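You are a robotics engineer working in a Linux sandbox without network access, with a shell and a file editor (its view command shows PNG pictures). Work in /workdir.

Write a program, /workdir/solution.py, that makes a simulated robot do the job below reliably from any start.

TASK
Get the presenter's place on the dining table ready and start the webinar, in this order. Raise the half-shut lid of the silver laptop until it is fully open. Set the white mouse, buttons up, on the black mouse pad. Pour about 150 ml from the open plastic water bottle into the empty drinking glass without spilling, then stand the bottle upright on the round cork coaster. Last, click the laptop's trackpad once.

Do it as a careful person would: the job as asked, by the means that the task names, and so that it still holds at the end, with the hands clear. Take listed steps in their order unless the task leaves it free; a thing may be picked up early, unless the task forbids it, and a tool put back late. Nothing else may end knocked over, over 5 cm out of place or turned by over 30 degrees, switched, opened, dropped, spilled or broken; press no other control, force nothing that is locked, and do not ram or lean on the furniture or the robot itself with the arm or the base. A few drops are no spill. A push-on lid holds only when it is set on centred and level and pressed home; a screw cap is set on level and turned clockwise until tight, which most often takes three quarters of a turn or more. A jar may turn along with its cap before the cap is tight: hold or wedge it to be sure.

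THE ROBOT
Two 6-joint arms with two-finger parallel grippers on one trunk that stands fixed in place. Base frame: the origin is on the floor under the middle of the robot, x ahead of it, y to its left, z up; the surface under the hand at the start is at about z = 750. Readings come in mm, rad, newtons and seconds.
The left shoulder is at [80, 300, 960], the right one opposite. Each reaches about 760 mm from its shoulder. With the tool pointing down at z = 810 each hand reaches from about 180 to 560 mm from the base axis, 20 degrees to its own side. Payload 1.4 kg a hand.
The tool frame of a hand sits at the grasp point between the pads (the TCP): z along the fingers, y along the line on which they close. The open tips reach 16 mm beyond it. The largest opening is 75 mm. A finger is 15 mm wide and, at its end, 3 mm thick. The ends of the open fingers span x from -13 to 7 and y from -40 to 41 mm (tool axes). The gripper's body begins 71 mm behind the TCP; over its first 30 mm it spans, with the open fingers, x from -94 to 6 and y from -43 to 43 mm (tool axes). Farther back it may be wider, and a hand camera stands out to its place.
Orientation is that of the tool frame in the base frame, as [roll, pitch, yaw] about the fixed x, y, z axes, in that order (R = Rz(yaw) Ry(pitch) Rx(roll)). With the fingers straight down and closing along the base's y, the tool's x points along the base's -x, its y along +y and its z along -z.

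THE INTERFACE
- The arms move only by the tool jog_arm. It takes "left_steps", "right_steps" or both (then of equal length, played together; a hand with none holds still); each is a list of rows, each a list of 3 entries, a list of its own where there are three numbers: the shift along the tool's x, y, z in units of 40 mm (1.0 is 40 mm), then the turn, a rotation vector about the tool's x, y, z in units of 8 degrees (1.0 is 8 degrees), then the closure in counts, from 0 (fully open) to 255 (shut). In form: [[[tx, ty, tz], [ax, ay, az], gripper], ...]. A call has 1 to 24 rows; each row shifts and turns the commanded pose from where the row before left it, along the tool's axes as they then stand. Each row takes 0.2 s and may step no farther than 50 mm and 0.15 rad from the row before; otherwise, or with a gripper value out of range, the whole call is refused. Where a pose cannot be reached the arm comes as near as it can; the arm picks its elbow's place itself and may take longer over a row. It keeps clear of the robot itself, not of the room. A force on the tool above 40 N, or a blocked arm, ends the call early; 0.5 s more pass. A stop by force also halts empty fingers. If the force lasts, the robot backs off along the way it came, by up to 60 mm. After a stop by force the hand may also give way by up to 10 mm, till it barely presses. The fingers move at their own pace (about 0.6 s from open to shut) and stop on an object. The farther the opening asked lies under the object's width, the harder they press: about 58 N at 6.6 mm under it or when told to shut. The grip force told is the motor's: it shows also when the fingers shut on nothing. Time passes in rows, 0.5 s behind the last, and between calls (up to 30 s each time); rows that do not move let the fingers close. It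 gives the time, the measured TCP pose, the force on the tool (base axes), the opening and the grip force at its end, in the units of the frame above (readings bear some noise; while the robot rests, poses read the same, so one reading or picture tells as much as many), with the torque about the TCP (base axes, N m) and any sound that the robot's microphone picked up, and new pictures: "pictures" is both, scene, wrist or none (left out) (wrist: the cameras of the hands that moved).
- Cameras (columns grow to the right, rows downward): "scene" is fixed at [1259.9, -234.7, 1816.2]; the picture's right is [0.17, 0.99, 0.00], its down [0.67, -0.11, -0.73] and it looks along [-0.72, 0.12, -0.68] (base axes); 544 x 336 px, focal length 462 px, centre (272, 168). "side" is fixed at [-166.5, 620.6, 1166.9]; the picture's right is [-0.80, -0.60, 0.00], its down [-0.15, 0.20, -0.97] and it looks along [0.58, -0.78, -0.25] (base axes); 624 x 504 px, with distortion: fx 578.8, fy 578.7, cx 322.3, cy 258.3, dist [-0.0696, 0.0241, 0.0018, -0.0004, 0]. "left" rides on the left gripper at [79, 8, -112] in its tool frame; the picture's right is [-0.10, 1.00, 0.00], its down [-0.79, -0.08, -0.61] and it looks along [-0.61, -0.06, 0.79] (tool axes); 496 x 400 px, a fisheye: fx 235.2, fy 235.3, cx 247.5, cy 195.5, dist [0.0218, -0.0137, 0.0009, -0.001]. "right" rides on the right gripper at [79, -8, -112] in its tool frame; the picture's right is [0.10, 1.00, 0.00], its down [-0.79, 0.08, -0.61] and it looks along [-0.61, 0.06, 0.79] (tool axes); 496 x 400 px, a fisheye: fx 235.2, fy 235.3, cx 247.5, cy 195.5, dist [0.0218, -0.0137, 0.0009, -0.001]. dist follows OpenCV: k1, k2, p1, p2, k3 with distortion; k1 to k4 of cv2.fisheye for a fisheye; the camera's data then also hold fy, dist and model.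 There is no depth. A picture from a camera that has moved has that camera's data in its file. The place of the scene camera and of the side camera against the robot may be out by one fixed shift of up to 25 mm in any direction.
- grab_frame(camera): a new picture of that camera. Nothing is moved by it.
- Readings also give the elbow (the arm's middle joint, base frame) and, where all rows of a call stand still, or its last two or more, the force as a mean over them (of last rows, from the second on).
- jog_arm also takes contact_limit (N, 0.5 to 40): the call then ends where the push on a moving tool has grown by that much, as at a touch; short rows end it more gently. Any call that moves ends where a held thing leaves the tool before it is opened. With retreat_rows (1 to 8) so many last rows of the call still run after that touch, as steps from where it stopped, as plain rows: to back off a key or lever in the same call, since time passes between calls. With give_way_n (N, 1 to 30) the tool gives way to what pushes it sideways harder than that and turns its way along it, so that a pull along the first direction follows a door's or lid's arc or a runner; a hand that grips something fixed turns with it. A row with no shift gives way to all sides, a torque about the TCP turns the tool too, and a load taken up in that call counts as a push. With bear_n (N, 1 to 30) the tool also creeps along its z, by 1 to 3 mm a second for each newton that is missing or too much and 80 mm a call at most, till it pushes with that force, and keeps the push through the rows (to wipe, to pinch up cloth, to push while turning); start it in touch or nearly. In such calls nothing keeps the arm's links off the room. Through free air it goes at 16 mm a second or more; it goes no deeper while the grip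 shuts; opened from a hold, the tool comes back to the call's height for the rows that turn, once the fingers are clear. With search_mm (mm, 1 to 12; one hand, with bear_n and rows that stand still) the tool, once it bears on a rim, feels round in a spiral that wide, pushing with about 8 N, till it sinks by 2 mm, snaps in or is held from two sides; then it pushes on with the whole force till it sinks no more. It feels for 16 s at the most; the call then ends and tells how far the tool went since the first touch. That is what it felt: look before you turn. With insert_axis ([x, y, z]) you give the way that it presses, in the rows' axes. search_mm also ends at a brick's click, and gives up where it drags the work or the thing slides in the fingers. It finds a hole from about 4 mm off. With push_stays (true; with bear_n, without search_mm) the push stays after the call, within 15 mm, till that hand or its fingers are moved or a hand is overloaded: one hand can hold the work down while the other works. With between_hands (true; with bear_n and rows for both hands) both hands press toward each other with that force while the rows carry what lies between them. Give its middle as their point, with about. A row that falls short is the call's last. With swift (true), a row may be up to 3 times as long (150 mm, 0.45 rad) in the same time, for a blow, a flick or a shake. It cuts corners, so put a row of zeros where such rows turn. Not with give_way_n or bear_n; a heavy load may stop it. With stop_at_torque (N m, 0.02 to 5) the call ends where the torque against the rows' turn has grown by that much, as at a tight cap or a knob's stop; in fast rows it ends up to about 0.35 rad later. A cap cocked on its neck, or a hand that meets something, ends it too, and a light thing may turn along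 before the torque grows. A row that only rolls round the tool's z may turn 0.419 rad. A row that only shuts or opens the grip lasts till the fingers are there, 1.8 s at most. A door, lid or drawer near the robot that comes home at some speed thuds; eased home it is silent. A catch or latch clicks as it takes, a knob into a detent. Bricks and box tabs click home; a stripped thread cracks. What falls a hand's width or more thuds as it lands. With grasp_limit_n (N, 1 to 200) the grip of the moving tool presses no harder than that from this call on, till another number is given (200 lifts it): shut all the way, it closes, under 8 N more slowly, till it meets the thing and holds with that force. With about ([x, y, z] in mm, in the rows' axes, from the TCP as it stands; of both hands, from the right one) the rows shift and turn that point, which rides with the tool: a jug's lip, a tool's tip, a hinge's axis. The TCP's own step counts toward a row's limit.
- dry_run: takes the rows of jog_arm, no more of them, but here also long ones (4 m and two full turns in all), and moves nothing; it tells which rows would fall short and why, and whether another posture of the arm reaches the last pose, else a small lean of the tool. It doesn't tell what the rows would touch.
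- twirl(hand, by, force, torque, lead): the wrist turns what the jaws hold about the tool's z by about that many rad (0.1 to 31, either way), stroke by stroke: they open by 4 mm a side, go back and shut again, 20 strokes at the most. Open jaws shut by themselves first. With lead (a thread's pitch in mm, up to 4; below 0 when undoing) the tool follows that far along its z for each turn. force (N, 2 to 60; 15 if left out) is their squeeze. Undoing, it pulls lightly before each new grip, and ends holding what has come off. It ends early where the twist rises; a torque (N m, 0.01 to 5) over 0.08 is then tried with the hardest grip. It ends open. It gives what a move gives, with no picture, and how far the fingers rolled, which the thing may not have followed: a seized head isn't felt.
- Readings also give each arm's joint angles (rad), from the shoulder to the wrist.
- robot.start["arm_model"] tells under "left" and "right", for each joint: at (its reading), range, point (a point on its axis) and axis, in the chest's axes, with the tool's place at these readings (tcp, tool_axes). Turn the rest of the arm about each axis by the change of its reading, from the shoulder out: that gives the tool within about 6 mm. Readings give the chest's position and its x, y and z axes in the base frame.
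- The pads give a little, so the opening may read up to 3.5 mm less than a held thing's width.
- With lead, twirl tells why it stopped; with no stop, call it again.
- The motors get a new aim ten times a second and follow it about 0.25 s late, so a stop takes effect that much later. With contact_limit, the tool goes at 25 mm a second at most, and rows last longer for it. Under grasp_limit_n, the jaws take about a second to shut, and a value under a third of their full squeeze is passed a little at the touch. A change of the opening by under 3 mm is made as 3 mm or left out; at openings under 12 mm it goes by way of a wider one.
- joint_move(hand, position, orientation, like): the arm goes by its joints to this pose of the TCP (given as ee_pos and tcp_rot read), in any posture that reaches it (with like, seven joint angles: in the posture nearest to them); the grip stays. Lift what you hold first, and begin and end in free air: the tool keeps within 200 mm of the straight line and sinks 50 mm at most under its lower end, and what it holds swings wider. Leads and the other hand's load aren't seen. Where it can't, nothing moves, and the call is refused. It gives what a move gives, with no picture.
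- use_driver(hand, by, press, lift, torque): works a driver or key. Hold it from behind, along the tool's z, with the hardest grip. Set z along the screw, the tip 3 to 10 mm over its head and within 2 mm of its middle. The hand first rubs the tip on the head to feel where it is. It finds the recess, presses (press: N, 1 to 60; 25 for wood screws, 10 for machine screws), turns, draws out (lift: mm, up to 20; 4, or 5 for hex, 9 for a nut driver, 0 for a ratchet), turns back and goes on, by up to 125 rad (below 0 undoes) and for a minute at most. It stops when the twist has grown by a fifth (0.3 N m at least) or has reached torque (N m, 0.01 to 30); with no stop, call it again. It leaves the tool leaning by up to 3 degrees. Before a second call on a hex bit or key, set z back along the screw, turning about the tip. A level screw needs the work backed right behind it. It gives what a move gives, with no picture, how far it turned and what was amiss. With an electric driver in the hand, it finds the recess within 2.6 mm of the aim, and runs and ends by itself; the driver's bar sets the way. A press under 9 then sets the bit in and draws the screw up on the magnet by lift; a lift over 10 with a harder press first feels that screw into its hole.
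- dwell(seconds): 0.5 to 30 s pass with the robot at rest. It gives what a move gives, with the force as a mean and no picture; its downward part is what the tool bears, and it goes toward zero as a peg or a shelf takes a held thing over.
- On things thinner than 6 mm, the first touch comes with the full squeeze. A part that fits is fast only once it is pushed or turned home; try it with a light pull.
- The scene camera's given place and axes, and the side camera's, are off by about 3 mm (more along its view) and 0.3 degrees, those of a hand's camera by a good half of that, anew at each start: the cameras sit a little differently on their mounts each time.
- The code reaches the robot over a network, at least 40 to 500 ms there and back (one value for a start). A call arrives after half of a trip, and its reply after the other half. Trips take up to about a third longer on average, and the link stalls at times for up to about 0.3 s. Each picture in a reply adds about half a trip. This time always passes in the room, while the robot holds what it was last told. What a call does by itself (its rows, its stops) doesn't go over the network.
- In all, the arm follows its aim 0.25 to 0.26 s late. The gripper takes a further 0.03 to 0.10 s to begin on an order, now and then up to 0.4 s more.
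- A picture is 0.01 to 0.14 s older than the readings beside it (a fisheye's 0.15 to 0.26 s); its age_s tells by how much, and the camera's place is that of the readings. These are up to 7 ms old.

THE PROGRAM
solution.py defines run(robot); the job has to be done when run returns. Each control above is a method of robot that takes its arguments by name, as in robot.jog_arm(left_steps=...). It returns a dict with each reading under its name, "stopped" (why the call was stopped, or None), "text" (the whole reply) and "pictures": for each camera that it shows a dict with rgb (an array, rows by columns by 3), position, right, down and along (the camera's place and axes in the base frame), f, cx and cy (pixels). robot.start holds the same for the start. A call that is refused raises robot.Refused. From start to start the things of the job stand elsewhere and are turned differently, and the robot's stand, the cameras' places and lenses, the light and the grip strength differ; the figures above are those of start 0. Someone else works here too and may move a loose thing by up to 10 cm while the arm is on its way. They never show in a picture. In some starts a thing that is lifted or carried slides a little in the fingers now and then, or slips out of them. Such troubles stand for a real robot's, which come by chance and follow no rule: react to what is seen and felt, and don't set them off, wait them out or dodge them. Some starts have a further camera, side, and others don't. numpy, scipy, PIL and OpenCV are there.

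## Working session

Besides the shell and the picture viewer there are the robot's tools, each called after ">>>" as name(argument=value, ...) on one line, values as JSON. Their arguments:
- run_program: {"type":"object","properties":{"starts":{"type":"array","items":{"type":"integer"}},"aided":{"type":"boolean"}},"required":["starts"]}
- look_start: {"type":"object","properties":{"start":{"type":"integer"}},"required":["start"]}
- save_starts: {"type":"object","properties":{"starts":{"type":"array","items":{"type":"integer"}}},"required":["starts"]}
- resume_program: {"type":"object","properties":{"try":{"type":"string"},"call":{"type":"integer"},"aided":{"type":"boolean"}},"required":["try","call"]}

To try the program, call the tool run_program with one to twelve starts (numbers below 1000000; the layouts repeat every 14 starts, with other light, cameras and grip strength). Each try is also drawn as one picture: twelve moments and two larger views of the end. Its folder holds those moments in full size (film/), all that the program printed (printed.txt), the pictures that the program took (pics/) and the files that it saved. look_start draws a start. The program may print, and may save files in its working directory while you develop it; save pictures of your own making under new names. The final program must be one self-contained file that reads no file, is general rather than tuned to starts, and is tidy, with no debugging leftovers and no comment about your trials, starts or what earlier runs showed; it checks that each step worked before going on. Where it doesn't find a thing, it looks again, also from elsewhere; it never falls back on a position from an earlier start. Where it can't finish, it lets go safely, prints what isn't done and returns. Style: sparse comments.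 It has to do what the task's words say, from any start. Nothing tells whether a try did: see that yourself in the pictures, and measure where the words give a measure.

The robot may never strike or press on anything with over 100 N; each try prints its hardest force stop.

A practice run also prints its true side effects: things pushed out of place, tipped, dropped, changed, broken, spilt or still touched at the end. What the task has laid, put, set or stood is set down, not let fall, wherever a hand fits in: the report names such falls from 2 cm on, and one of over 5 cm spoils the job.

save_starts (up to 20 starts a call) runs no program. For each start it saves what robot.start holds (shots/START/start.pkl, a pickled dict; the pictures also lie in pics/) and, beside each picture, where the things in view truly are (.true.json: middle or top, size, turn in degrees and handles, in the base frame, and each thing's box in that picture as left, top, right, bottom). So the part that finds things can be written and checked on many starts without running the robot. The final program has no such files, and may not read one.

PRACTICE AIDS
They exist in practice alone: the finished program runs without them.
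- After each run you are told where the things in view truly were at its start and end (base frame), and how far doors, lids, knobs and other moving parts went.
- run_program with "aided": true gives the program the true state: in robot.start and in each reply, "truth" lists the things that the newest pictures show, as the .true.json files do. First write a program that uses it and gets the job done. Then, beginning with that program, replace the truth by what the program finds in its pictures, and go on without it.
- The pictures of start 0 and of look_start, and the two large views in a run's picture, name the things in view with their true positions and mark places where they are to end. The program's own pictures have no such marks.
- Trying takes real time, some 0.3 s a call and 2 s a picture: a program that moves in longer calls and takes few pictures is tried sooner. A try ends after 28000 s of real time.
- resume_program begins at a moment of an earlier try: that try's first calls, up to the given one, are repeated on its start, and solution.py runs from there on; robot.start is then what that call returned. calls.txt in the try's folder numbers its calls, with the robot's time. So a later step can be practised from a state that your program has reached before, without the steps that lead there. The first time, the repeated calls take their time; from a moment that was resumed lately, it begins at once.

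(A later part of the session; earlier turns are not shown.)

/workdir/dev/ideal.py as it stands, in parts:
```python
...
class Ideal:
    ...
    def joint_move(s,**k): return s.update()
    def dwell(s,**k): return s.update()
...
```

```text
truly, parts that move: laptop lid turns from 0 (shut) to 105 (open) degrees: 44.8 at the start, 44.8 to 109.3 on the way, 109.3 at the end; trackpad slides from 0 (shut) to 1 (open) mm: -0 at the start, -0 to 1 on the way, -0 at the end; right arrow key slides from 0 (shut) to 2 (open) mm: -0 at the start, -0 to -0 on the way, -0 at the end; delete key slides from 0 (shut) to 2 (open) mm: -0 at the start, -0 to -0 on the way, -0 at the end; down arrow key slides from 0 (shut) to 2 (open) mm: -0 at the start, -0 to -0 on the way, -0 at the end; up arrow key slides from 0 (shut) to 2 (open) mm: -0 at the start, -0 to -0 on the way, -0 at the end; left arrow key slides from 0 (shut) to 2 (open) mm: -0 at the start, -0 to -0 on the way, -0 at the end; menu key slides from 0 (shut) to 2 (open) mm: -0 at the start, -0 to -0 on the way, -0 at the end
All done, with about 150 ml in the glass.

start 201: the program ran to its end; ended at 408 s after 383 calls; force stops 0; side effects: none; picture: runs/048_start201/film.png
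truly, at the start (base frame, mm): laptop lid middle [646.0, 111.0, 847.0], turned to 44.8 degrees (shut 0.0, open 105.0); computer mouse middle [334.0, -76.0, 764.0], turned 81.0 degrees; mouse pad middle [374.0, 202.0, 762.0], turned 0.0 degrees; water bottle middle [526.0, -135.0, 856.0], turned -86.0 degrees; drinking glass middle [353.0, -187.0, 805.0], turned -109.0 degrees; cork coaster middle [422.0, -397.0, 753.0], turned 100.0 degrees; trackpad middle [701.0, 209.0, 765.0], slid to -0.0 (shut 0.0, open 1.0); right arrow key middle [556.0, 215.0, 764.0], slid to -0.0 (shut 0.0, open 2.0); down arrow key middle [573.0, 205.0, 764.0], slid to -0.0 (shut 0.0, open 2.0); up arrow key middle [589.0, 196.0, 764.0], slid to -0.0 (shut 0.0, open 2.0); lid middle [600.0, -400.0, 756.0], turned 0.0 degrees; left mouse button middle [306.0, -87.0, 767.0], slid to -0.0 (shut 0.0, open 1.0); mouse wheel middle [309.0, -72.0, 768.0], turned to 0.0 degrees (shut 0.0, open 360.0); right mouse button middle [311.0, -56.0, 767.0], slid to -0.0 (shut 0.0, open 1.0); laptop middle [667.0, 149.0, 758.0], turned 151.0 degrees; slide clicker middle [600.0, -550.0, 759.0], turned 0.0 degrees
truly, at the end (base frame, mm): laptop lid middle [589.0, 10.0, 869.0], turned to 107.3 degrees (shut 0.0, open 105.0); computer mouse middle [366.0, 182.0, 768.0], turned 90.0 degrees; mouse pad middle [374.0, 202.0, 762.0], turned 0.0 degrees; water bottle middle [425.0, -400.0, 862.0], turned -112.0 degrees; drinking glass middle [353.0, -187.0, 805.0], turned -109.0 degrees; cork coaster middle [422.0, -397.0, 753.0], turned 100.0 degrees; trackpad middle [701.0, 207.0, 766.0], slid to -0.0 (shut 0.0, open 1.0); right mouse button middle [340.0, 197.0, 771.0], slid to -0.0 (shut 0.0, open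 1.0); mouse wheel middle [340.0, 182.0, 772.0], turned to 0.0 degrees (shut 0.0, open 360.0); left mouse button middle [340.0, 166.0, 771.0], slid to -0.0 (shut 0.0, open 1.0); backslash key middle [527.0, 163.0, 765.0], slid to -0.0 (shut 0.0, open 2.0); right arrow key middle [556.0, 213.0, 765.0], slid to -0.0 (shut 0.0, open 2.0); delete key middle [522.0, 144.0, 765.0], slid to -0.0 (shut 0.0, open 2.0); enter key middle [543.0, 176.0, 765.0], slid to -0.0 (shut 0.0, open 2.0); right shift key middle [557.0, 191.0, 765.0], slid to -0.0 (shut 0.0, open 2.0); right bracket key middle [544.0, 154.0, 765.0], slid to -0.0 (shut 0.0, open 2.0)
truly, parts that move: laptop lid turns from 0 (shut) to 105 (open) degrees: 44.8 at the start, 44.8 to 107.3 on the way, 107.3 at the end; trackpad slides from 0 (shut) to 1 (open) mm: -0 at the start, -0 to 1 on the way, -0 at the end; right arrow key slides from 0 (shut) to 2 (open) mm: -0 at the start, -0 to -0 on the way, -0 at the end; down arrow key slides from 0 (shut) to 2 (open) mm: -0 at the start, -0 to -0 on the way, -0 at the end; up arrow key slides from 0 (shut) to 2 (open) mm: -0 at the start, -0 to -0 on the way, -0 at the end; left mouse button slides from 0 (shut) to 1 (open) mm: -0 at the start, -0 to -0 on the way, -0 at the end; mouse wheel turns from 0 (shut) to 360 (open) degrees: 0 at the start, 0 to 0 on the way, 0 at the end; right mouse button slides from 0 (shut) to 1 (open) mm: -0 at the start, -0 to -0 on the way, -0 at the end
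All done, with about 151 ml in the glass.

start 202: the program ran to its end; ended at 487 s after 395 calls; force stops 0; side effects: none; picture: runs/048_start202/film.png
truly, at the start (base frame, mm): laptop lid middle [596.0, 61.0, 847.0], turned to 44.8 degrees (shut 0.0, open 105.0); computer mouse middle [275.0, -92.0, 764.0], turned 54.0 degrees; mouse pad middle [324.0, 152.0, 762.0], turned 0.0 degrees; water bottle middle [556.0, -306.0, 856.0], turned 162.0 degrees; drinking glass middle [425.0, -151.0, 805.0], turned -88.0 degrees; cork coaster middle [310.0, -366.0, 753.0], turned -179.0 degrees; trackpad middle [651.0, 159.0, 765.0], slid to -0.0 (shut 0.0, open 1.0); right arrow key middle [506.0, 165.0, 764.0], slid to -0.0 (shut 0.0, open 2.0); down arrow key middle [523.0, 155.0, 764.0], slid to -0.0 (shut 0.0, open 2.0); right shift key middle [507.0, 142.0, 764.0], slid to -0.0 (shut 0.0, open 2.0); enter key middle [493.0, 128.0, 764.0], slid to -0.0 (shut 0.0, open 2.0); backslash key middle [478.0, 115.0, 764.0], slid to -0.0 (shut 0.0, open 2.0); up arrow key middle [539.0, 146.0, 764.0], slid to -0.0 (shut 0.0, open 2.0); lid middle [550.0, -450.0, 756.0], turned 0.0 degrees; right bracket key middle [495.0, 105.0, 764.0], slid to -0.0 (shut 0.0, open 2.0); delete key middle [473.0, 95.0, 764.0], slid to -0.0 (shut 0.0, open 2.0)
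truly, at the end (base frame, mm): laptop lid middle [538.0, -41.0, 869.0], turned to 107.9 degrees (shut 0.0, open 105.0); computer mouse middle [319.0, 135.0, 768.0], turned 106.0 degrees; mouse pad middle [324.0, 152.0, 762.0], turned 0.0 degrees; water bottle middle [310.0, -368.0, 862.0], turned 97.0 degrees; drinking glass middle [425.0, -151.0, 805.0], turned -88.0 degrees; cork coaster middle [310.0, -366.0, 753.0], turned -179.0 degrees; trackpad middle [651.0, 157.0, 766.0], slid to -0.0 (shut 0.0, open 1.0); right mouse button middle [290.0, 143.0, 771.0], slid to -0.0 (shut 0.0, open 1.0); mouse wheel middle [294.0, 128.0, 772.0], turned to 0.0 degrees (shut 0.0, open 360.0); left mouse button middle [298.0, 113.0, 771.0], slid to -0.0 (shut 0.0, open 1.0); right arrow key middle [506.0, 164.0, 765.0], slid to -0.0 (shut 0.0, open 2.0); backslash key middle [477.0, 114.0, 765.0], slid to -0.0 (shut 0.0, open 2.0); enter key middle [493.0, 127.0, 765.0], slid to -0.0 (shut 0.0, open 2.0); right shift key middle [507.0, 141.0, 765.0], slid to -0.0 (shut 0.0, open 2.0); delete key middle [472.0, 94.0, 765.0], slid to -0.0 (shut 0.0, open 2.0); down arrow key middle [523.0, 154.0, 765.0], slid to -0.0 (shut 0.0, open 2.0)
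truly, parts that move: laptop lid turns from 0 (shut) to 105 (open) degrees: 44.8 at the start, 44.8 to 107.9 on the way, 107.9 at the end; trackpad slides from 0 (shut) to 1 (open) mm: -0 at the start, -0 to 1 on the way, -0 at the end; right arrow key slides from 0 (shut) to 2 (open) mm: -0 at the start, -0 to -0 on the way, -0 at the end; down arrow key slides from 0 (shut) to 2 (open) mm: -0 at the start, -0 to -0 on the way, -0 at the end; right shift key slides from 0 (shut) to 2 (open) mm: -0 at the start, -0 to -0 on the way, -0 at the end; enter key slides from 0 (shut) to 2 (open) mm: -0 at the start, -0 to -0 on the way, -0 at the end; backslash key slides from 0 (shut) to 2 (open) mm: -0 at the start, -0 to -0 on the way, -0 at the end; up arrow key slides from 0 (shut) to 2 (open) mm: -0 at the start, -0 to -0 on the way, -0 at the end
Trying anew to set the mouse on its pad: stopped in row 7 (left hand): the held thing left the tool; the commanded pose is now the measured one
All done, with about 151 ml in the glass.

start 203: the program ran to its end; ended at 566 s after 390 calls; force stops 0; side effects: none; picture: runs/048_start203/film.png
truly, at the start (base frame, mm): laptop lid middle [646.0, 161.0, 847.0], turned to 44.8 degrees (shut 0.0, open 105.0); computer mouse middle [383.0, 31.0, 764.0], turned 98.0 degrees; mouse pad middle [374.0, 252.0, 762.0], turned 0.0 degrees; water bottle middle [586.0, -198.0, 856.0], turned -85.0 degrees; drinking glass middle [465.0, -70.0, 805.0], turned 8.0 degrees; cork coaster middle [379.0, -219.0, 753.0], turned 177.0 degrees; trackpad middle [701.0, 259.0, 765.0], slid to -0.0 (shut 0.0, open 1.0); backslash key middle [528.0, 215.0, 764.0], slid to -0.0 (shut 0.0, open 2.0); enter key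 middle [543.0, 228.0, 764.0], slid to -0.0 (shut 0.0, open 2.0); right arrow key middle [556.0, 265.0, 764.0], slid to -0.0 (shut 0.0, open 2.0); right shift key middle [557.0, 242.0, 764.0], slid to -0.0 (shut 0.0, open 2.0); down arrow key middle [573.0, 255.0, 764.0], slid to -0.0 (shut 0.0, open 2.0); quote key middle [566.0, 215.0, 764.0], slid to -0.0 (shut 0.0, open 2.0); up arrow key middle [589.0, 246.0, 764.0], slid to -0.0 (shut 0.0, open 2.0); slash key middle [584.0, 227.0, 764.0], slid to -0.0 (shut 0.0, open 2.0); semicolon key middle [583.0, 205.0, 764.0], slid to -0.0 (shut 0.0, open 2.0)
truly, at the end (base frame, mm): laptop lid middle [588.0, 59.0, 869.0], turned to 107.9 degrees (shut 0.0, open 105.0); computer mouse middle [371.0, 232.0, 768.0], turned 89.0 degrees; mouse pad middle [374.0, 252.0, 762.0], turned 0.0 degrees; water bottle middle [385.0, -223.0, 862.0], turned -43.0 degrees; drinking glass middle [440.0, -11.0, 805.0], turned 7.0 degrees; cork coaster middle [379.0, -219.0, 753.0], turned 177.0 degrees; trackpad middle [701.0, 257.0, 766.0], slid to -0.0 (shut 0.0, open 1.0); right mouse button middle [346.0, 248.0, 771.0], slid to -0.0 (shut 0.0, open 1.0); left mouse button middle [345.0, 217.0, 771.0], slid to -0.0 (shut 0.0, open 1.0); power key middle [510.0, 182.0, 765.0], slid to -0.0 (shut 0.0, open 2.0); backslash key middle [527.0, 213.0, 765.0], slid to -0.0 (shut 0.0, open 2.0); delete key middle [522.0, 194.0, 765.0], slid to -0.0 (shut 0.0, open 2.0); enter key middle [543.0, 227.0, 765.0], slid to -0.0 (shut 0.0, open 2.0); right bracket key middle [544.0, 204.0, 765.0], slid to -0.0 (shut 0.0, open 2.0); right shift key middle [557.0, 241.0, 765.0], slid to -0.0 (shut 0.0, open 2.0); equals key middle [543.0, 183.0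, 765.0], slid to -0.0 (shut 0.0, open 2.0)
truly, parts that move: laptop lid turns from 0 (shut) to 105 (open) degrees: 44.8 at the start, 44.8 to 107.9 on the way, 107.9 at the end; trackpad slides from 0 (shut) to 1 (open) mm: -0 at the start, -0 to 1 on the way, -0 at the end; backslash key slides from 0 (shut) to 2 (open) mm: -0 at the start, -0 to -0 on the way, -0 at the end; enter key slides from 0 (shut) to 2 (open) mm: -0 at the start, -0 to -0 on the way, -0 at the end; right arrow key slides from 0 (shut) to 2 (open) mm: -0 at the start, -0 to -0 on the way, -0 at the end; right shift key slides from 0 (shut) to 2 (open) mm: -0 at the start, -0 to -0 on the way, -0 at the end; down arrow key slides from 0 (shut) to 2 (open) mm: -0 at the start, -0 to -0 on the way, -0 at the end; quote key slides from 0 (shut) to 2 (open) mm: -0 at the start, -0 to -0 on the way, -0 at the end
Trying anew to pour the water: the glass has moved
All done, with about 142 ml in the glass.

start 204: the program ran to its end; ended at 417 s after 337 calls; force stops 0; side effects: none; picture: runs/048_start204/film.png
truly, at the start (base frame, mm): laptop lid middle [596.0, 111.0, 847.0], turned to 44.8 degrees (shut 0.0, open 105.0); computer mouse middle [268.0, 0.0, 764.0], turned 167.0 degrees; mouse pad middle [324.0, 202.0, 762.0], turned 0.0 degrees; water bottle middle [574.0, -183.0, 856.0], turned -166.0 degrees; drinking glass middle [406.0, -123.0, 805.0], turned 131.0 degrees; cork coaster middle [384.0, -264.0, 753.0], turned 116.0 degrees; trackpad middle [651.0, 209.0, 765.0], slid to -0.0 (shut 0.0, open 1.0); right arrow key middle [506.0, 215.0, 764.0], slid to -0.0 (shut 0.0, open 2.0); right shift key middle [507.0, 192.0, 764.0], slid to -0.0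 (shut 0.0, open 2.0); enter key middle [493.0, 178.0, 764.0], slid to -0.0 (shut 0.0, open 2.0); down arrow key middle [523.0, 205.0, 764.0], slid to -0.0 (shut 0.0, open 2.0); backslash key middle [478.0, 165.0, 764.0], slid to -0.0 (shut 0.0, open 2.0); delete key middle [473.0, 145.0, 764.0], slid to -0.0 (shut 0.0, open 2.0); right bracket key middle [495.0, 155.0, 764.0], slid to -0.0 (shut 0.0, open 2.0); up arrow key middle [539.0, 196.0, 764.0], slid to -0.0 (shut 0.0, open 2.0); power key middle [460.0, 133.0, 764.0], slid to -0.0 (shut 0.0, open 2.0)
truly, at the end (base frame, mm): laptop lid middle [537.0, 7.0, 868.0], turned to 109.1 degrees (shut 0.0, open 105.0); computer mouse middle [318.0, 185.0, 768.0], turned -74.0 degrees; mouse pad middle [324.0, 202.0, 762.0], turned 0.0 degrees; water bottle middle [386.0, -267.0, 862.0], turned -134.0 degrees; drinking glass middle [406.0, -123.0, 805.0], turned 131.0 degrees; cork coaster middle [384.0, -264.0, 753.0], turned 116.0 degrees; trackpad middle [651.0, 207.0, 766.0], slid to -0.0 (shut 0.0, open 1.0); left mouse button middle [339.0, 207.0, 771.0], slid to -0.0 (shut 0.0, open 1.0); right mouse button middle [347.0, 177.0, 771.0], slid to -0.0 (shut 0.0, open 1.0); backslash key middle [477.0, 163.0, 765.0], slid to -0.0 (shut 0.0, open 2.0); right arrow key middle [506.0, 213.0, 765.0], slid to -0.0 (shut 0.0, open 2.0); enter key middle [493.0, 177.0, 765.0], slid to -0.0 (shut 0.0, open 2.0); delete key middle [472.0, 144.0, 765.0], slid to -0.0 (shut 0.0, open 2.0); right shift key middle [507.0, 191.0, 765.0], slid to -0.0 (shut 0.0, open 2.0); right bracket key middle [494.0, 154.0, 765.0], slid to -0.0 (shut 0.0, open 2.0); down arrow key middle [523.0, 204.0, 765.0], slid to -0.0 (shut 0.0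, open 2.0)
truly, parts that move: laptop lid turns from 0 (shut) to 105 (open) degrees: 44.8 at the start, 44.8 to 109.1 on the way, 109.1 at the end; trackpad slides from 0 (shut) to 1 (open) mm: -0 at the start, -0 to 1 on the way, -0 at the end; right arrow key slides from 0 (shut) to 2 (open) mm: -0 at the start, -0 to -0 on the way, -0 at the end; right shift key slides from 0 (shut) to 2 (open) mm: -0 at the start, -0 to -0 on the way, -0 at the end; enter key slides from 0 (shut) to 2 (open) mm: -0 at the start, -0 to -0 on the way, -0 at the end; down arrow key slides from 0 (shut) to 2 (open) mm: -0 at the start, -0 to -0 on the way, -0 at the end; backslash key slides from 0 (shut) to 2 (open) mm: -0 at the start, -0 to -0 on the way, -0 at the end; delete key slides from 0 (shut) to 2 (open) mm: -0 at the start, -0 to -0 on the way, -0 at the end
All done, with about 142 ml in the glass.

start 205: the program ran to its end; ended at 522 s after 361 calls; force stops 0; side effects: none; picture: runs/048_start205/film.png
truly, at the start (base frame, mm): laptop lid middle [696.0, 111.0, 847.0], turned to 44.8 degrees (shut 0.0, open 105.0); computer mouse middle [427.0, -6.0, 764.0], turned -104.0 degrees; mouse pad middle [424.0, 202.0, 762.0], turned 0.0 degrees; water bottle middle [599.0, -141.0, 856.0], turned -99.0 degrees; drinking glass middle [402.0, -96.0, 805.0], turned 88.0 degrees; cork coaster middle [550.0, -287.0, 753.0], turned 76.0 degrees; trackpad middle [751.0, 209.0, 765.0], slid to -0.0 (shut 0.0, open 1.0); right arrow key middle [606.0, 215.0, 764.0], slid to -0.0 (shut 0.0, open 2.0); right shift key middle [607.0, 192.0, 764.0], slid to -0.0 (shut 0.0, open 2.0); down arrow key middle [623.0, 205.0, 764.0], slid to -0.0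 (shut 0.0, open 2.0); up arrow key middle [639.0, 196.0, 764.0], slid to -0.0 (shut 0.0, open 2.0); right mouse button middle [448.0, -27.0, 767.0], slid to -0.0 (shut 0.0, open 1.0); lid middle [650.0, -400.0, 756.0], turned 0.0 degrees; left arrow key middle [656.0, 187.0, 764.0], slid to -0.0 (shut 0.0, open 2.0); left mouse button middle [456.0, 3.0, 767.0], slid to -0.0 (shut 0.0, open 1.0); laptop middle [717.0, 149.0, 758.0], turned 151.0 degrees
truly, at the end (base frame, mm): laptop lid middle [638.0, 10.0, 869.0], turned to 107.5 degrees (shut 0.0, open 105.0); computer mouse middle [418.0, 182.0, 768.0], turned -90.0 degrees; mouse pad middle [424.0, 202.0, 762.0], turned 0.0 degrees; water bottle middle [550.0, -288.0, 862.0], turned -115.0 degrees; drinking glass middle [402.0, -96.0, 805.0], turned 88.0 degrees; cork coaster middle [550.0, -287.0, 753.0], turned 76.0 degrees; trackpad middle [751.0, 207.0, 766.0], slid to -0.0 (shut 0.0, open 1.0); left mouse button middle [444.0, 198.0, 771.0], slid to -0.0 (shut 0.0, open 1.0); right mouse button middle [444.0, 167.0, 771.0], slid to -0.0 (shut 0.0, open 1.0)
truly, parts that move: laptop lid turns from 0 (shut) to 105 (open) degrees: 44.8 at the start, 44.8 to 107.5 on the way, 107.5 at the end; trackpad slides from 0 (shut) to 1 (open) mm: -0 at the start, -0 to 1 on the way, -0 at the end; right arrow key slides from 0 (shut) to 2 (open) mm: -0 at the start, -0 to -0 on the way, -0 at the end; right shift key slides from 0 (shut) to 2 (open) mm: -0 at the start, -0 to -0 on the way, -0 at the end; down arrow key slides from 0 (shut) to 2 (open) mm: -0 at the start, -0 to -0 on the way, -0 at the end; up arrow key slides from 0 (shut) to 2 (open) mm: -0 at the start, -0 to -0 on the way, -0 at the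 end; right mouse button slides from 0 (shut) to 1 (open) mm: -0 at the start, -0 to -0 on the way, -0 at the end; left arrow key slides from 0 (shut) to 2 (open) mm: -0 at the start, -0 to -0 on the way, -0 at the end
All done, with about 153 ml in the glass.
```

```bash
cd /workdir; export OMP_NUM_THREADS=1 OPENBLAS_NUM_THREADS=1; cat dev/vh.py; cat dev/vi.py; cat dev/vs.py
```

```text
# glass pinned at its true place; only the camera's error is fitted
exec(open('/workdir/dev/vf.py').read().rsplit("if __name__",1)[0])
def series2(run,c=None):
    F=sorted(glob.glob(run+'/pics/*.png'));T=truth(int(run.split('start')[1])%14);c=true_state(T,'glass') if 'start186' not in run else np.r_[415.,-168,TABLE]
    g=[g for g in (list(g) for k,g in itertools.groupby(F,lambda f:f.split('_')[-1])) if len(g)>=8 and int(os.path.basename(g[0]).split('_')[0])>40][-1]
    A=[view(f) for f in g];A=[v for v in A if np.linalg.norm(v.pos-A[len(A)//2].pos)<3];V=[A[-8],A[-4],A[-2],A[-1],A[len(A)//3]];P0,R0=V[0].pos,V[0].R
    def sc(X,b):
        E=np.array([expm(x) for x in X[:,3:]]);eye=P0+X[:,:3];pts,tan,br=glass_outline(eye[:,None][:,0],np.tile(c,(len(X),1)))
        back=lambda p:np.einsum('nji,nkj->nki',E,p)
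        o=(P0+back(pts-eye[:,None]),back(tan),br)
        for v in V: v.pos,v.R=P0,R0
        s=sum(outline_scores(v,o,b) for v in V)/len(V)
        return (s[:,:28].mean(1)*1.3+s[:,28:36].mean(1)*0.7+s[:,36:].mean(1))/3-0.004*((X[:,:3]/6)**2).sum(1)-0.002*((X[:,3:]/0.06)**2).sum(1)
    d=unit(c+55*UP-P0);r=unit(np.cross(d,UP));u=np.cross(r,d);a,b,k=(x.ravel() for x in np.meshgrid(np.arange(-.16,.161,.008),np.arange(-.16,.161,.008),[-.06,0,.06]))
    X=np.c_[np.zeros((len(a),3)),a[:,None]*r+b[:,None]*u+k[:,None]*d];s=np.hstack([sc(x,2) for x in np.array_split(X,10)])
    x,q=max((climb(sc,X[i],np.array([4,4,4,.012,.012,.012])) for i in np.argsort(-s)[:6]),key=lambda f:f[1])
    for v in A: v.pos,v.R=P0+x[:3],expm(x[3:])@R0
    return A,c,x,q
if __name__=='__main__':
  rows=[]
  for run in sorted(p for a in sys.argv[1:] for p in glob.glob('runs/'+a) if os.path.exists(p+'/film.png')):
    A,c,x,q=series2(run);s=sum(new_rim(v,A[1],c)+end_of_change(v,A[1],c) for v in A[-2:]);z=LEVELS[s.argmax()]
    print(run,'cam',x[:3].round(),np.degrees(x[3:]).round(1),'fit %.2f'%q,'level %.1f = %.0f ml'%(z,millilitres(z)),'score %.1f'%(s.max()/2))
    tiles=[tile(v,c,((lev(150),(0,0,255),17),(lev(120),(0,255,255),0),(lev(180),(0,255,255),0),(GLASS_TOP,(0,255,0),13),(0,(0,255,0),13))) for v in A[-2:]]
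    rows.append(label(np.hstack(tiles),run.split('start')[1]))
  while len(rows)%4: rows.append(0*rows[0])
  cv2.imwrite('view/b.png',np.vstack([np.hstack(rows[k:k+4]) for k in range(0,len(rows),4)]))
exec(open('/workdir/dev/vh.py').read().rsplit("if __name__",1)[0])
ims=[]
for run in sorted(p for a in sys.argv[1:] for p in glob.glob('runs/'+a) if os.path.exists(p+'/film.png')):
    A,c,x,q=series2(run);v=A[-1];z=np.arange(122,-16,-0.2);out=ring(v.pos,c[None],0,1,110,(-1.1,1.1))[0]-c
    P=c+z[:,None,None]*UP+(inner_radius(z)[:,None,None]+1.3)*out
    im=np.mean([cv2.remap(bgr(w).astype(np.float32),w.project(P).astype(np.float32),None,cv2.INTER_CUBIC) for w in A[-3:]],0)
    im=np.log(im.clip(0)+25);lo,hi=np.percentile(im,[1,90]);im=((im-lo)/(hi-lo)*235).clip(0,255).astype(np.uint8)
    im=np.pad(im,((0,0),(0,22),(0,0)))
    for t in range(-10,121,5):
        y=int((122-t)/0.2);cv2.line(im,(104 if t%10==0 else 108,y),(112,y),(0,255,0),1)
        if t%10==0: cv2.putText(im,str(t),(112,y+4),0,0.33,(0,255,0),1)
    ims.append(label(im,run.split('start')[1]))
cv2.imwrite('view/b.png',np.hstack(ims))
exec(open('/workdir/dev/vf.py').read().rsplit("if __name__",1)[0])
ims=[]
for run in sorted(p for a in sys.argv[1:] for p in glob.glob('runs/'+a) if os.path.exists(p+'/film.png')):
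    F=sorted(glob.glob(run+'/pics/*.png'));T=truth(int(run.split('start')[1])%14)
    v=view(run+'/pics/000_scene.png');v.rgb=cv2.resize(cv2.imread(sorted(glob.glob(run+'/film/*.png'))[-1]),(v.w,v.h))[:,:,::-1]
    L=laptop_from(T['laptop lid']);a,b=np.meshgrid(np.linspace(-1,1,132)*185,np.linspace(250,0,96));ax=L.lid_axes(np.radians(107));P=L.hinge-a[...,None]*ax[:,0]+b[...,None]*ax[:,1]
    last=view([f for f in F if 'scene' in f][-1])
    ims.append(np.vstack([cv2.remap(bgr(w),w.project(P).astype(np.float32),None,cv2.INTER_CUBIC) for w in(last,v)]))
cv2.imwrite('view/a.png',np.vstack([cv2.imread('view/b.png'),np.hstack(ims)]))
```

```bash
cd /workdir; export OMP_NUM_THREADS=1 OPENBLAS_NUM_THREADS=1; sed -i "s/if 'start186' not in run else np.r_\[415.,-168,TABLE\]/if 'start203' not in run else np.r_[440.,-11,TABLE]/" dev/vh.py; python3 dev/vi.py '048_*' && python3 dev/vs.py '048_*'
```

```text
(no output)
```

View /workdir/view/a.png

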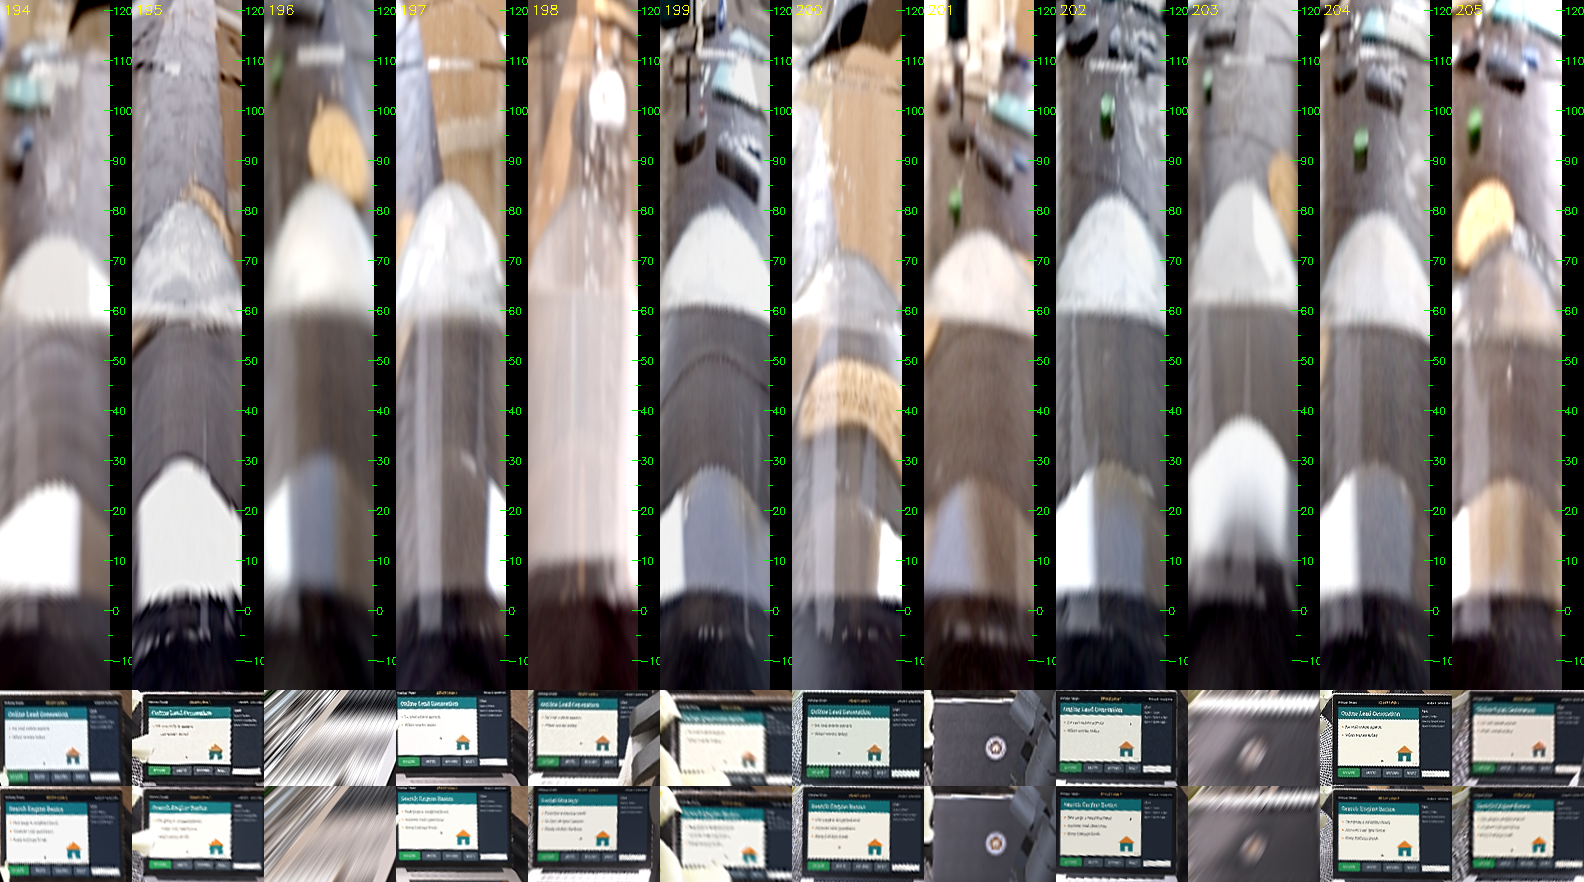

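```bash
cd /workdir; ls runs/048_start196/film; ls runs/048_start196/pics | tail -8; python3 - <<'E'
import cv2,numpy as np
a=cv2.imread('view/a.png');s=a[690:]
t=[s[:,132*k:132*(k+1)] for k in (1,4,5,11)]
top=cv2.resize(np.hstack(t),None,fx=3,fy=3,interpolation=cv2.INTER_CUBIC)
cv2.imwrite('view/c.png',top)
ims=[cv2.imread(f'runs/048_start{n}/film.png') for n in (196,201,203)];print([i.shape for i in ims])
E
```

```text
00_0s.png
01_70s.png
02_93s.png
03_124s.png
04_164s.png
05_220s.png
06_257s.png
07_305s.png
08_356s.png
09_380s.png
10_408s.png
11_456s.png
379_scene.json
379_scene.png
380_right.json
380_right.png
381_left.json
381_left.png
382_side.json
382_side.png
[(1000, 1280, 3), (1000, 1280, 3), (1000, 1280, 3)]
```

View /workdir/view/c.png

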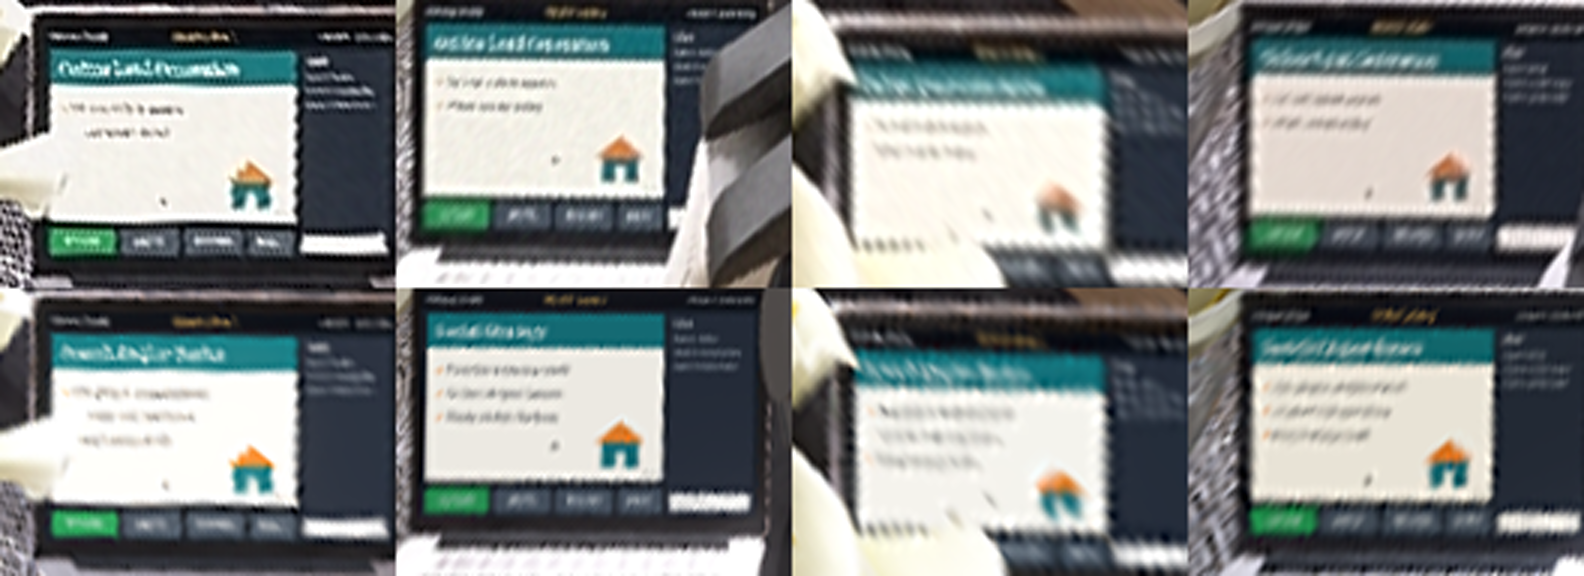

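View /workdir/runs/048_start203/film.png

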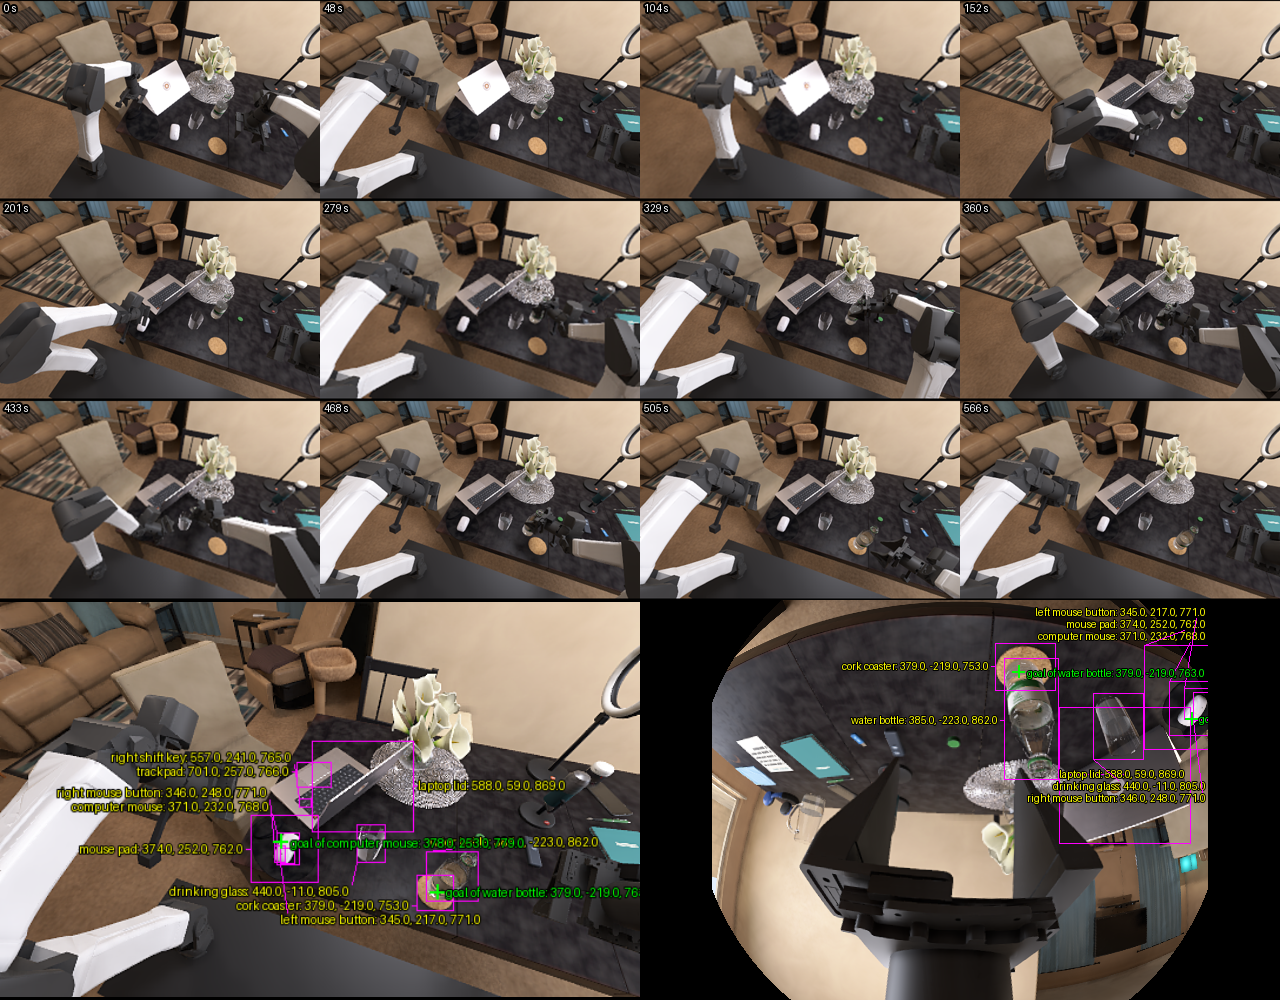

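```bash
cd /workdir; for n in 196 201 203; do echo == $n; tail -14 runs/048_start$n/calls.txt | tr '\n' ';'; echo; ls runs/048_start$n/pics/*.png | tail -5 | xargs -n1 basename | tr '\n' ' '; echo; done; python3 - <<'E'
import cv2,numpy as np,glob
rows=[]
for n in (196,201,203):
    F=sorted(glob.glob(f'runs/048_start{n}/pics/*_left.png'))[-1]
    rows.append(cv2.resize(cv2.imread(F),(496,400)))
cv2.imwrite('view/c.png',np.hstack(rows))
E
```

```text
== 196
355 435.8 s jog_arm;356 437.4 s jog_arm;357 437.6 s grab_frame;358 437.9 s grab_frame;359 438.3 s grab_frame;360 438.7 s grab_frame;361 440.6 s jog_arm;362 442.3 s jog_arm;363 444.9 s jog_arm;364 446.4 s jog_arm;365 448.6 s jog_arm;366 450.5 s jog_arm;367 454.8 s jog_arm;368 456.1 s jog_arm;
373_side.png 379_scene.png 380_right.png 381_left.png 382_side.png 
== 201
370 387.9 s grab_frame;371 388.1 s grab_frame;372 389.8 s jog_arm;373 390.8 s jog_arm;374 391.9 s jog_arm;375 392.9 s jog_arm;376 394.2 s jog_arm;377 395.2 s jog_arm;378 397.6 s jog_arm;379 399.0 s jog_arm;380 400.9 s jog_arm;381 402.5 s jog_arm;382 406.7 s jog_arm;383 407.9 s jog_arm;
387_side.png 391_scene.png 392_right.png 393_left.png 394_side.png 
== 203
377 542.2 s jog_arm;378 543.5 s jog_arm;379 544.8 s jog_arm;380 546.0 s jog_arm;381 547.7 s jog_arm;382 549.0 s jog_arm;383 550.2 s jog_arm;384 551.5 s jog_arm;385 554.2 s jog_arm;386 555.9 s jog_arm;387 558.1 s jog_arm;388 560.0 s jog_arm;389 564.3 s jog_arm;390 565.8 s jog_arm;
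391_side.png 397_scene.png 398_right.png 399_left.png 400_side.png 
```

View /workdir/view/c.png

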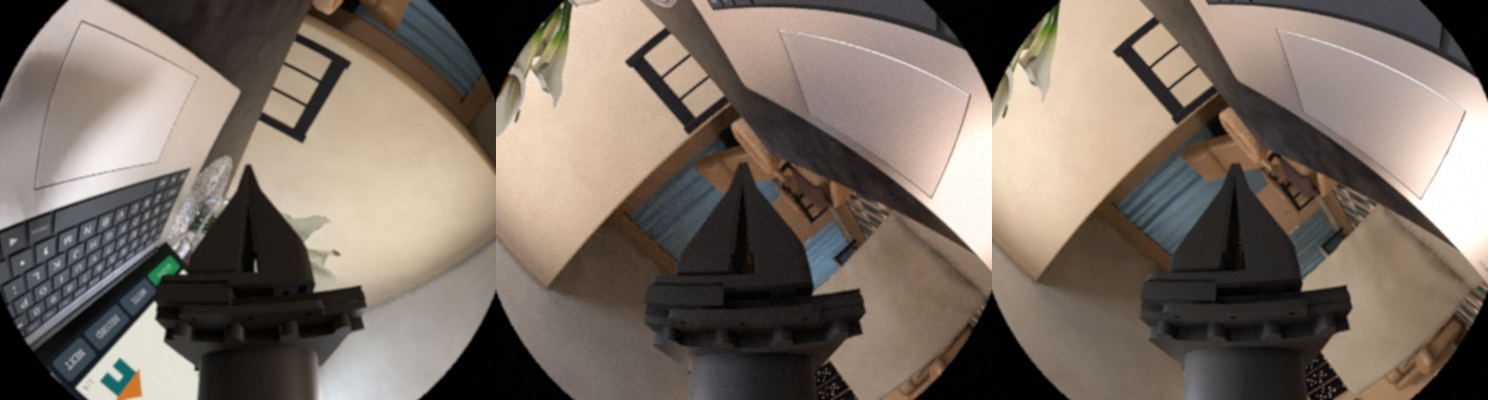

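```bash
cd /workdir; cmp solution.py bak/045/solution.py && cat > solution.py <<'E'
import numpy as np, cv2
def run(robot):
    out=[]
    for p,yaw in (([520,340,960],-30),([560,320,940],-50),([600,300,940],-120)):
        try: robot.joint_move(hand="left",position=p,orientation=[np.pi,0,np.pi+np.radians(yaw)])
        except robot.Refused as e: print(e);continue
        robot.dwell(seconds=0.6)
        out.append(robot.grab_frame(camera="left")["pictures"]["left"]["rgb"][::-1,::-1,::-1])
    cv2.imwrite("screen.png",np.hstack(out))
E
```

```text
(no output)
```

>>> resume_program(try="048_start201", call=383)

```text
start 201: the program crashed; ended at 408 s after 3 calls; force stops 0; side effects: none; picture: runs/049_start201/film.png
truly, at the start (base frame, mm): laptop lid middle [646.0, 111.0, 847.0], turned to 44.8 degrees (shut 0.0, open 105.0); computer mouse middle [334.0, -76.0, 764.0], turned 81.0 degrees; mouse pad middle [374.0, 202.0, 762.0], turned 0.0 degrees; water bottle middle [526.0, -135.0, 856.0], turned -86.0 degrees; drinking glass middle [353.0, -187.0, 805.0], turned -109.0 degrees; cork coaster middle [422.0, -397.0, 753.0], turned 100.0 degrees; trackpad middle [701.0, 209.0, 765.0], slid to -0.0 (shut 0.0, open 1.0); right arrow key middle [556.0, 215.0, 764.0], slid to -0.0 (shut 0.0, open 2.0); down arrow key middle [573.0, 205.0, 764.0], slid to -0.0 (shut 0.0, open 2.0); up arrow key middle [589.0, 196.0, 764.0], slid to -0.0 (shut 0.0, open 2.0); lid middle [600.0, -400.0, 756.0], turned 0.0 degrees; left mouse button middle [306.0, -87.0, 767.0], slid to -0.0 (shut 0.0, open 1.0); mouse wheel middle [309.0, -72.0, 768.0], turned to 0.0 degrees (shut 0.0, open 360.0); right mouse button middle [311.0, -56.0, 767.0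], slid to -0.0 (shut 0.0, open 1.0); laptop middle [667.0, 149.0, 758.0], turned 151.0 degrees; slide clicker middle [600.0, -550.0, 759.0], turned 0.0 degrees
truly, at the end (base frame, mm): laptop lid middle [589.0, 10.0, 869.0], turned to 107.3 degrees (shut 0.0, open 105.0); computer mouse middle [366.0, 182.0, 768.0], turned 90.0 degrees; mouse pad middle [374.0, 202.0, 762.0], turned 0.0 degrees; water bottle middle [425.0, -400.0, 862.0], turned -112.0 degrees; drinking glass middle [353.0, -187.0, 805.0], turned -109.0 degrees; cork coaster middle [422.0, -397.0, 753.0], turned 100.0 degrees; trackpad middle [701.0, 207.0, 766.0], slid to -0.0 (shut 0.0, open 1.0); right mouse button middle [340.0, 197.0, 771.0], slid to -0.0 (shut 0.0, open 1.0); mouse wheel middle [340.0, 182.0, 772.0], turned to 0.0 degrees (shut 0.0, open 360.0); left mouse button middle [340.0, 166.0, 771.0], slid to -0.0 (shut 0.0, open 1.0); right arrow key middle [556.0, 213.0, 765.0], slid to -0.0 (shut 0.0, open 2.0); down arrow key middle [572.0, 204.0, 765.0], slid to -0.0 (shut 0.0, open 2.0)
truly, parts that move: laptop lid turns from 0 (shut) to 105 (open) degrees: 44.8 at the start, 44.8 to 107.3 on the way, 107.3 at the end; trackpad slides from 0 (shut) to 1 (open) mm: -0 at the start, -0 to 1 on the way, -0 at the end; right arrow key slides from 0 (shut) to 2 (open) mm: -0 at the start, -0 to -0 on the way, -0 at the end; down arrow key slides from 0 (shut) to 2 (open) mm: -0 at the start, -0 to -0 on the way, -0 at the end; up arrow key slides from 0 (shut) to 2 (open) mm: -0 at the start, -0 to -0 on the way, -0 at the end; left mouse button slides from 0 (shut) to 1 (open) mm: -0 at the start, -0 to -0 on the way, -0 at the end; mouse wheel turns from 0 (shut) to 360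 (open) degrees: 0 at the start, 0 to 0 on the way, 0 at the end; right mouse button slides from 0 (shut) to 1 (open) mm: -0 at the start, -0 to -0 on the way, -0 at the end
it found no way there; nothing moved
it found no way there; nothing moved
it found no way there; nothing moved
Traceback (most recent call last):
  File "solution.py", line 9, in run
    cv2.imwrite("screen.png",np.hstack(out))
                             ~~~~~~~~~^^^^^
ValueError: need at least one array to concatenate
```

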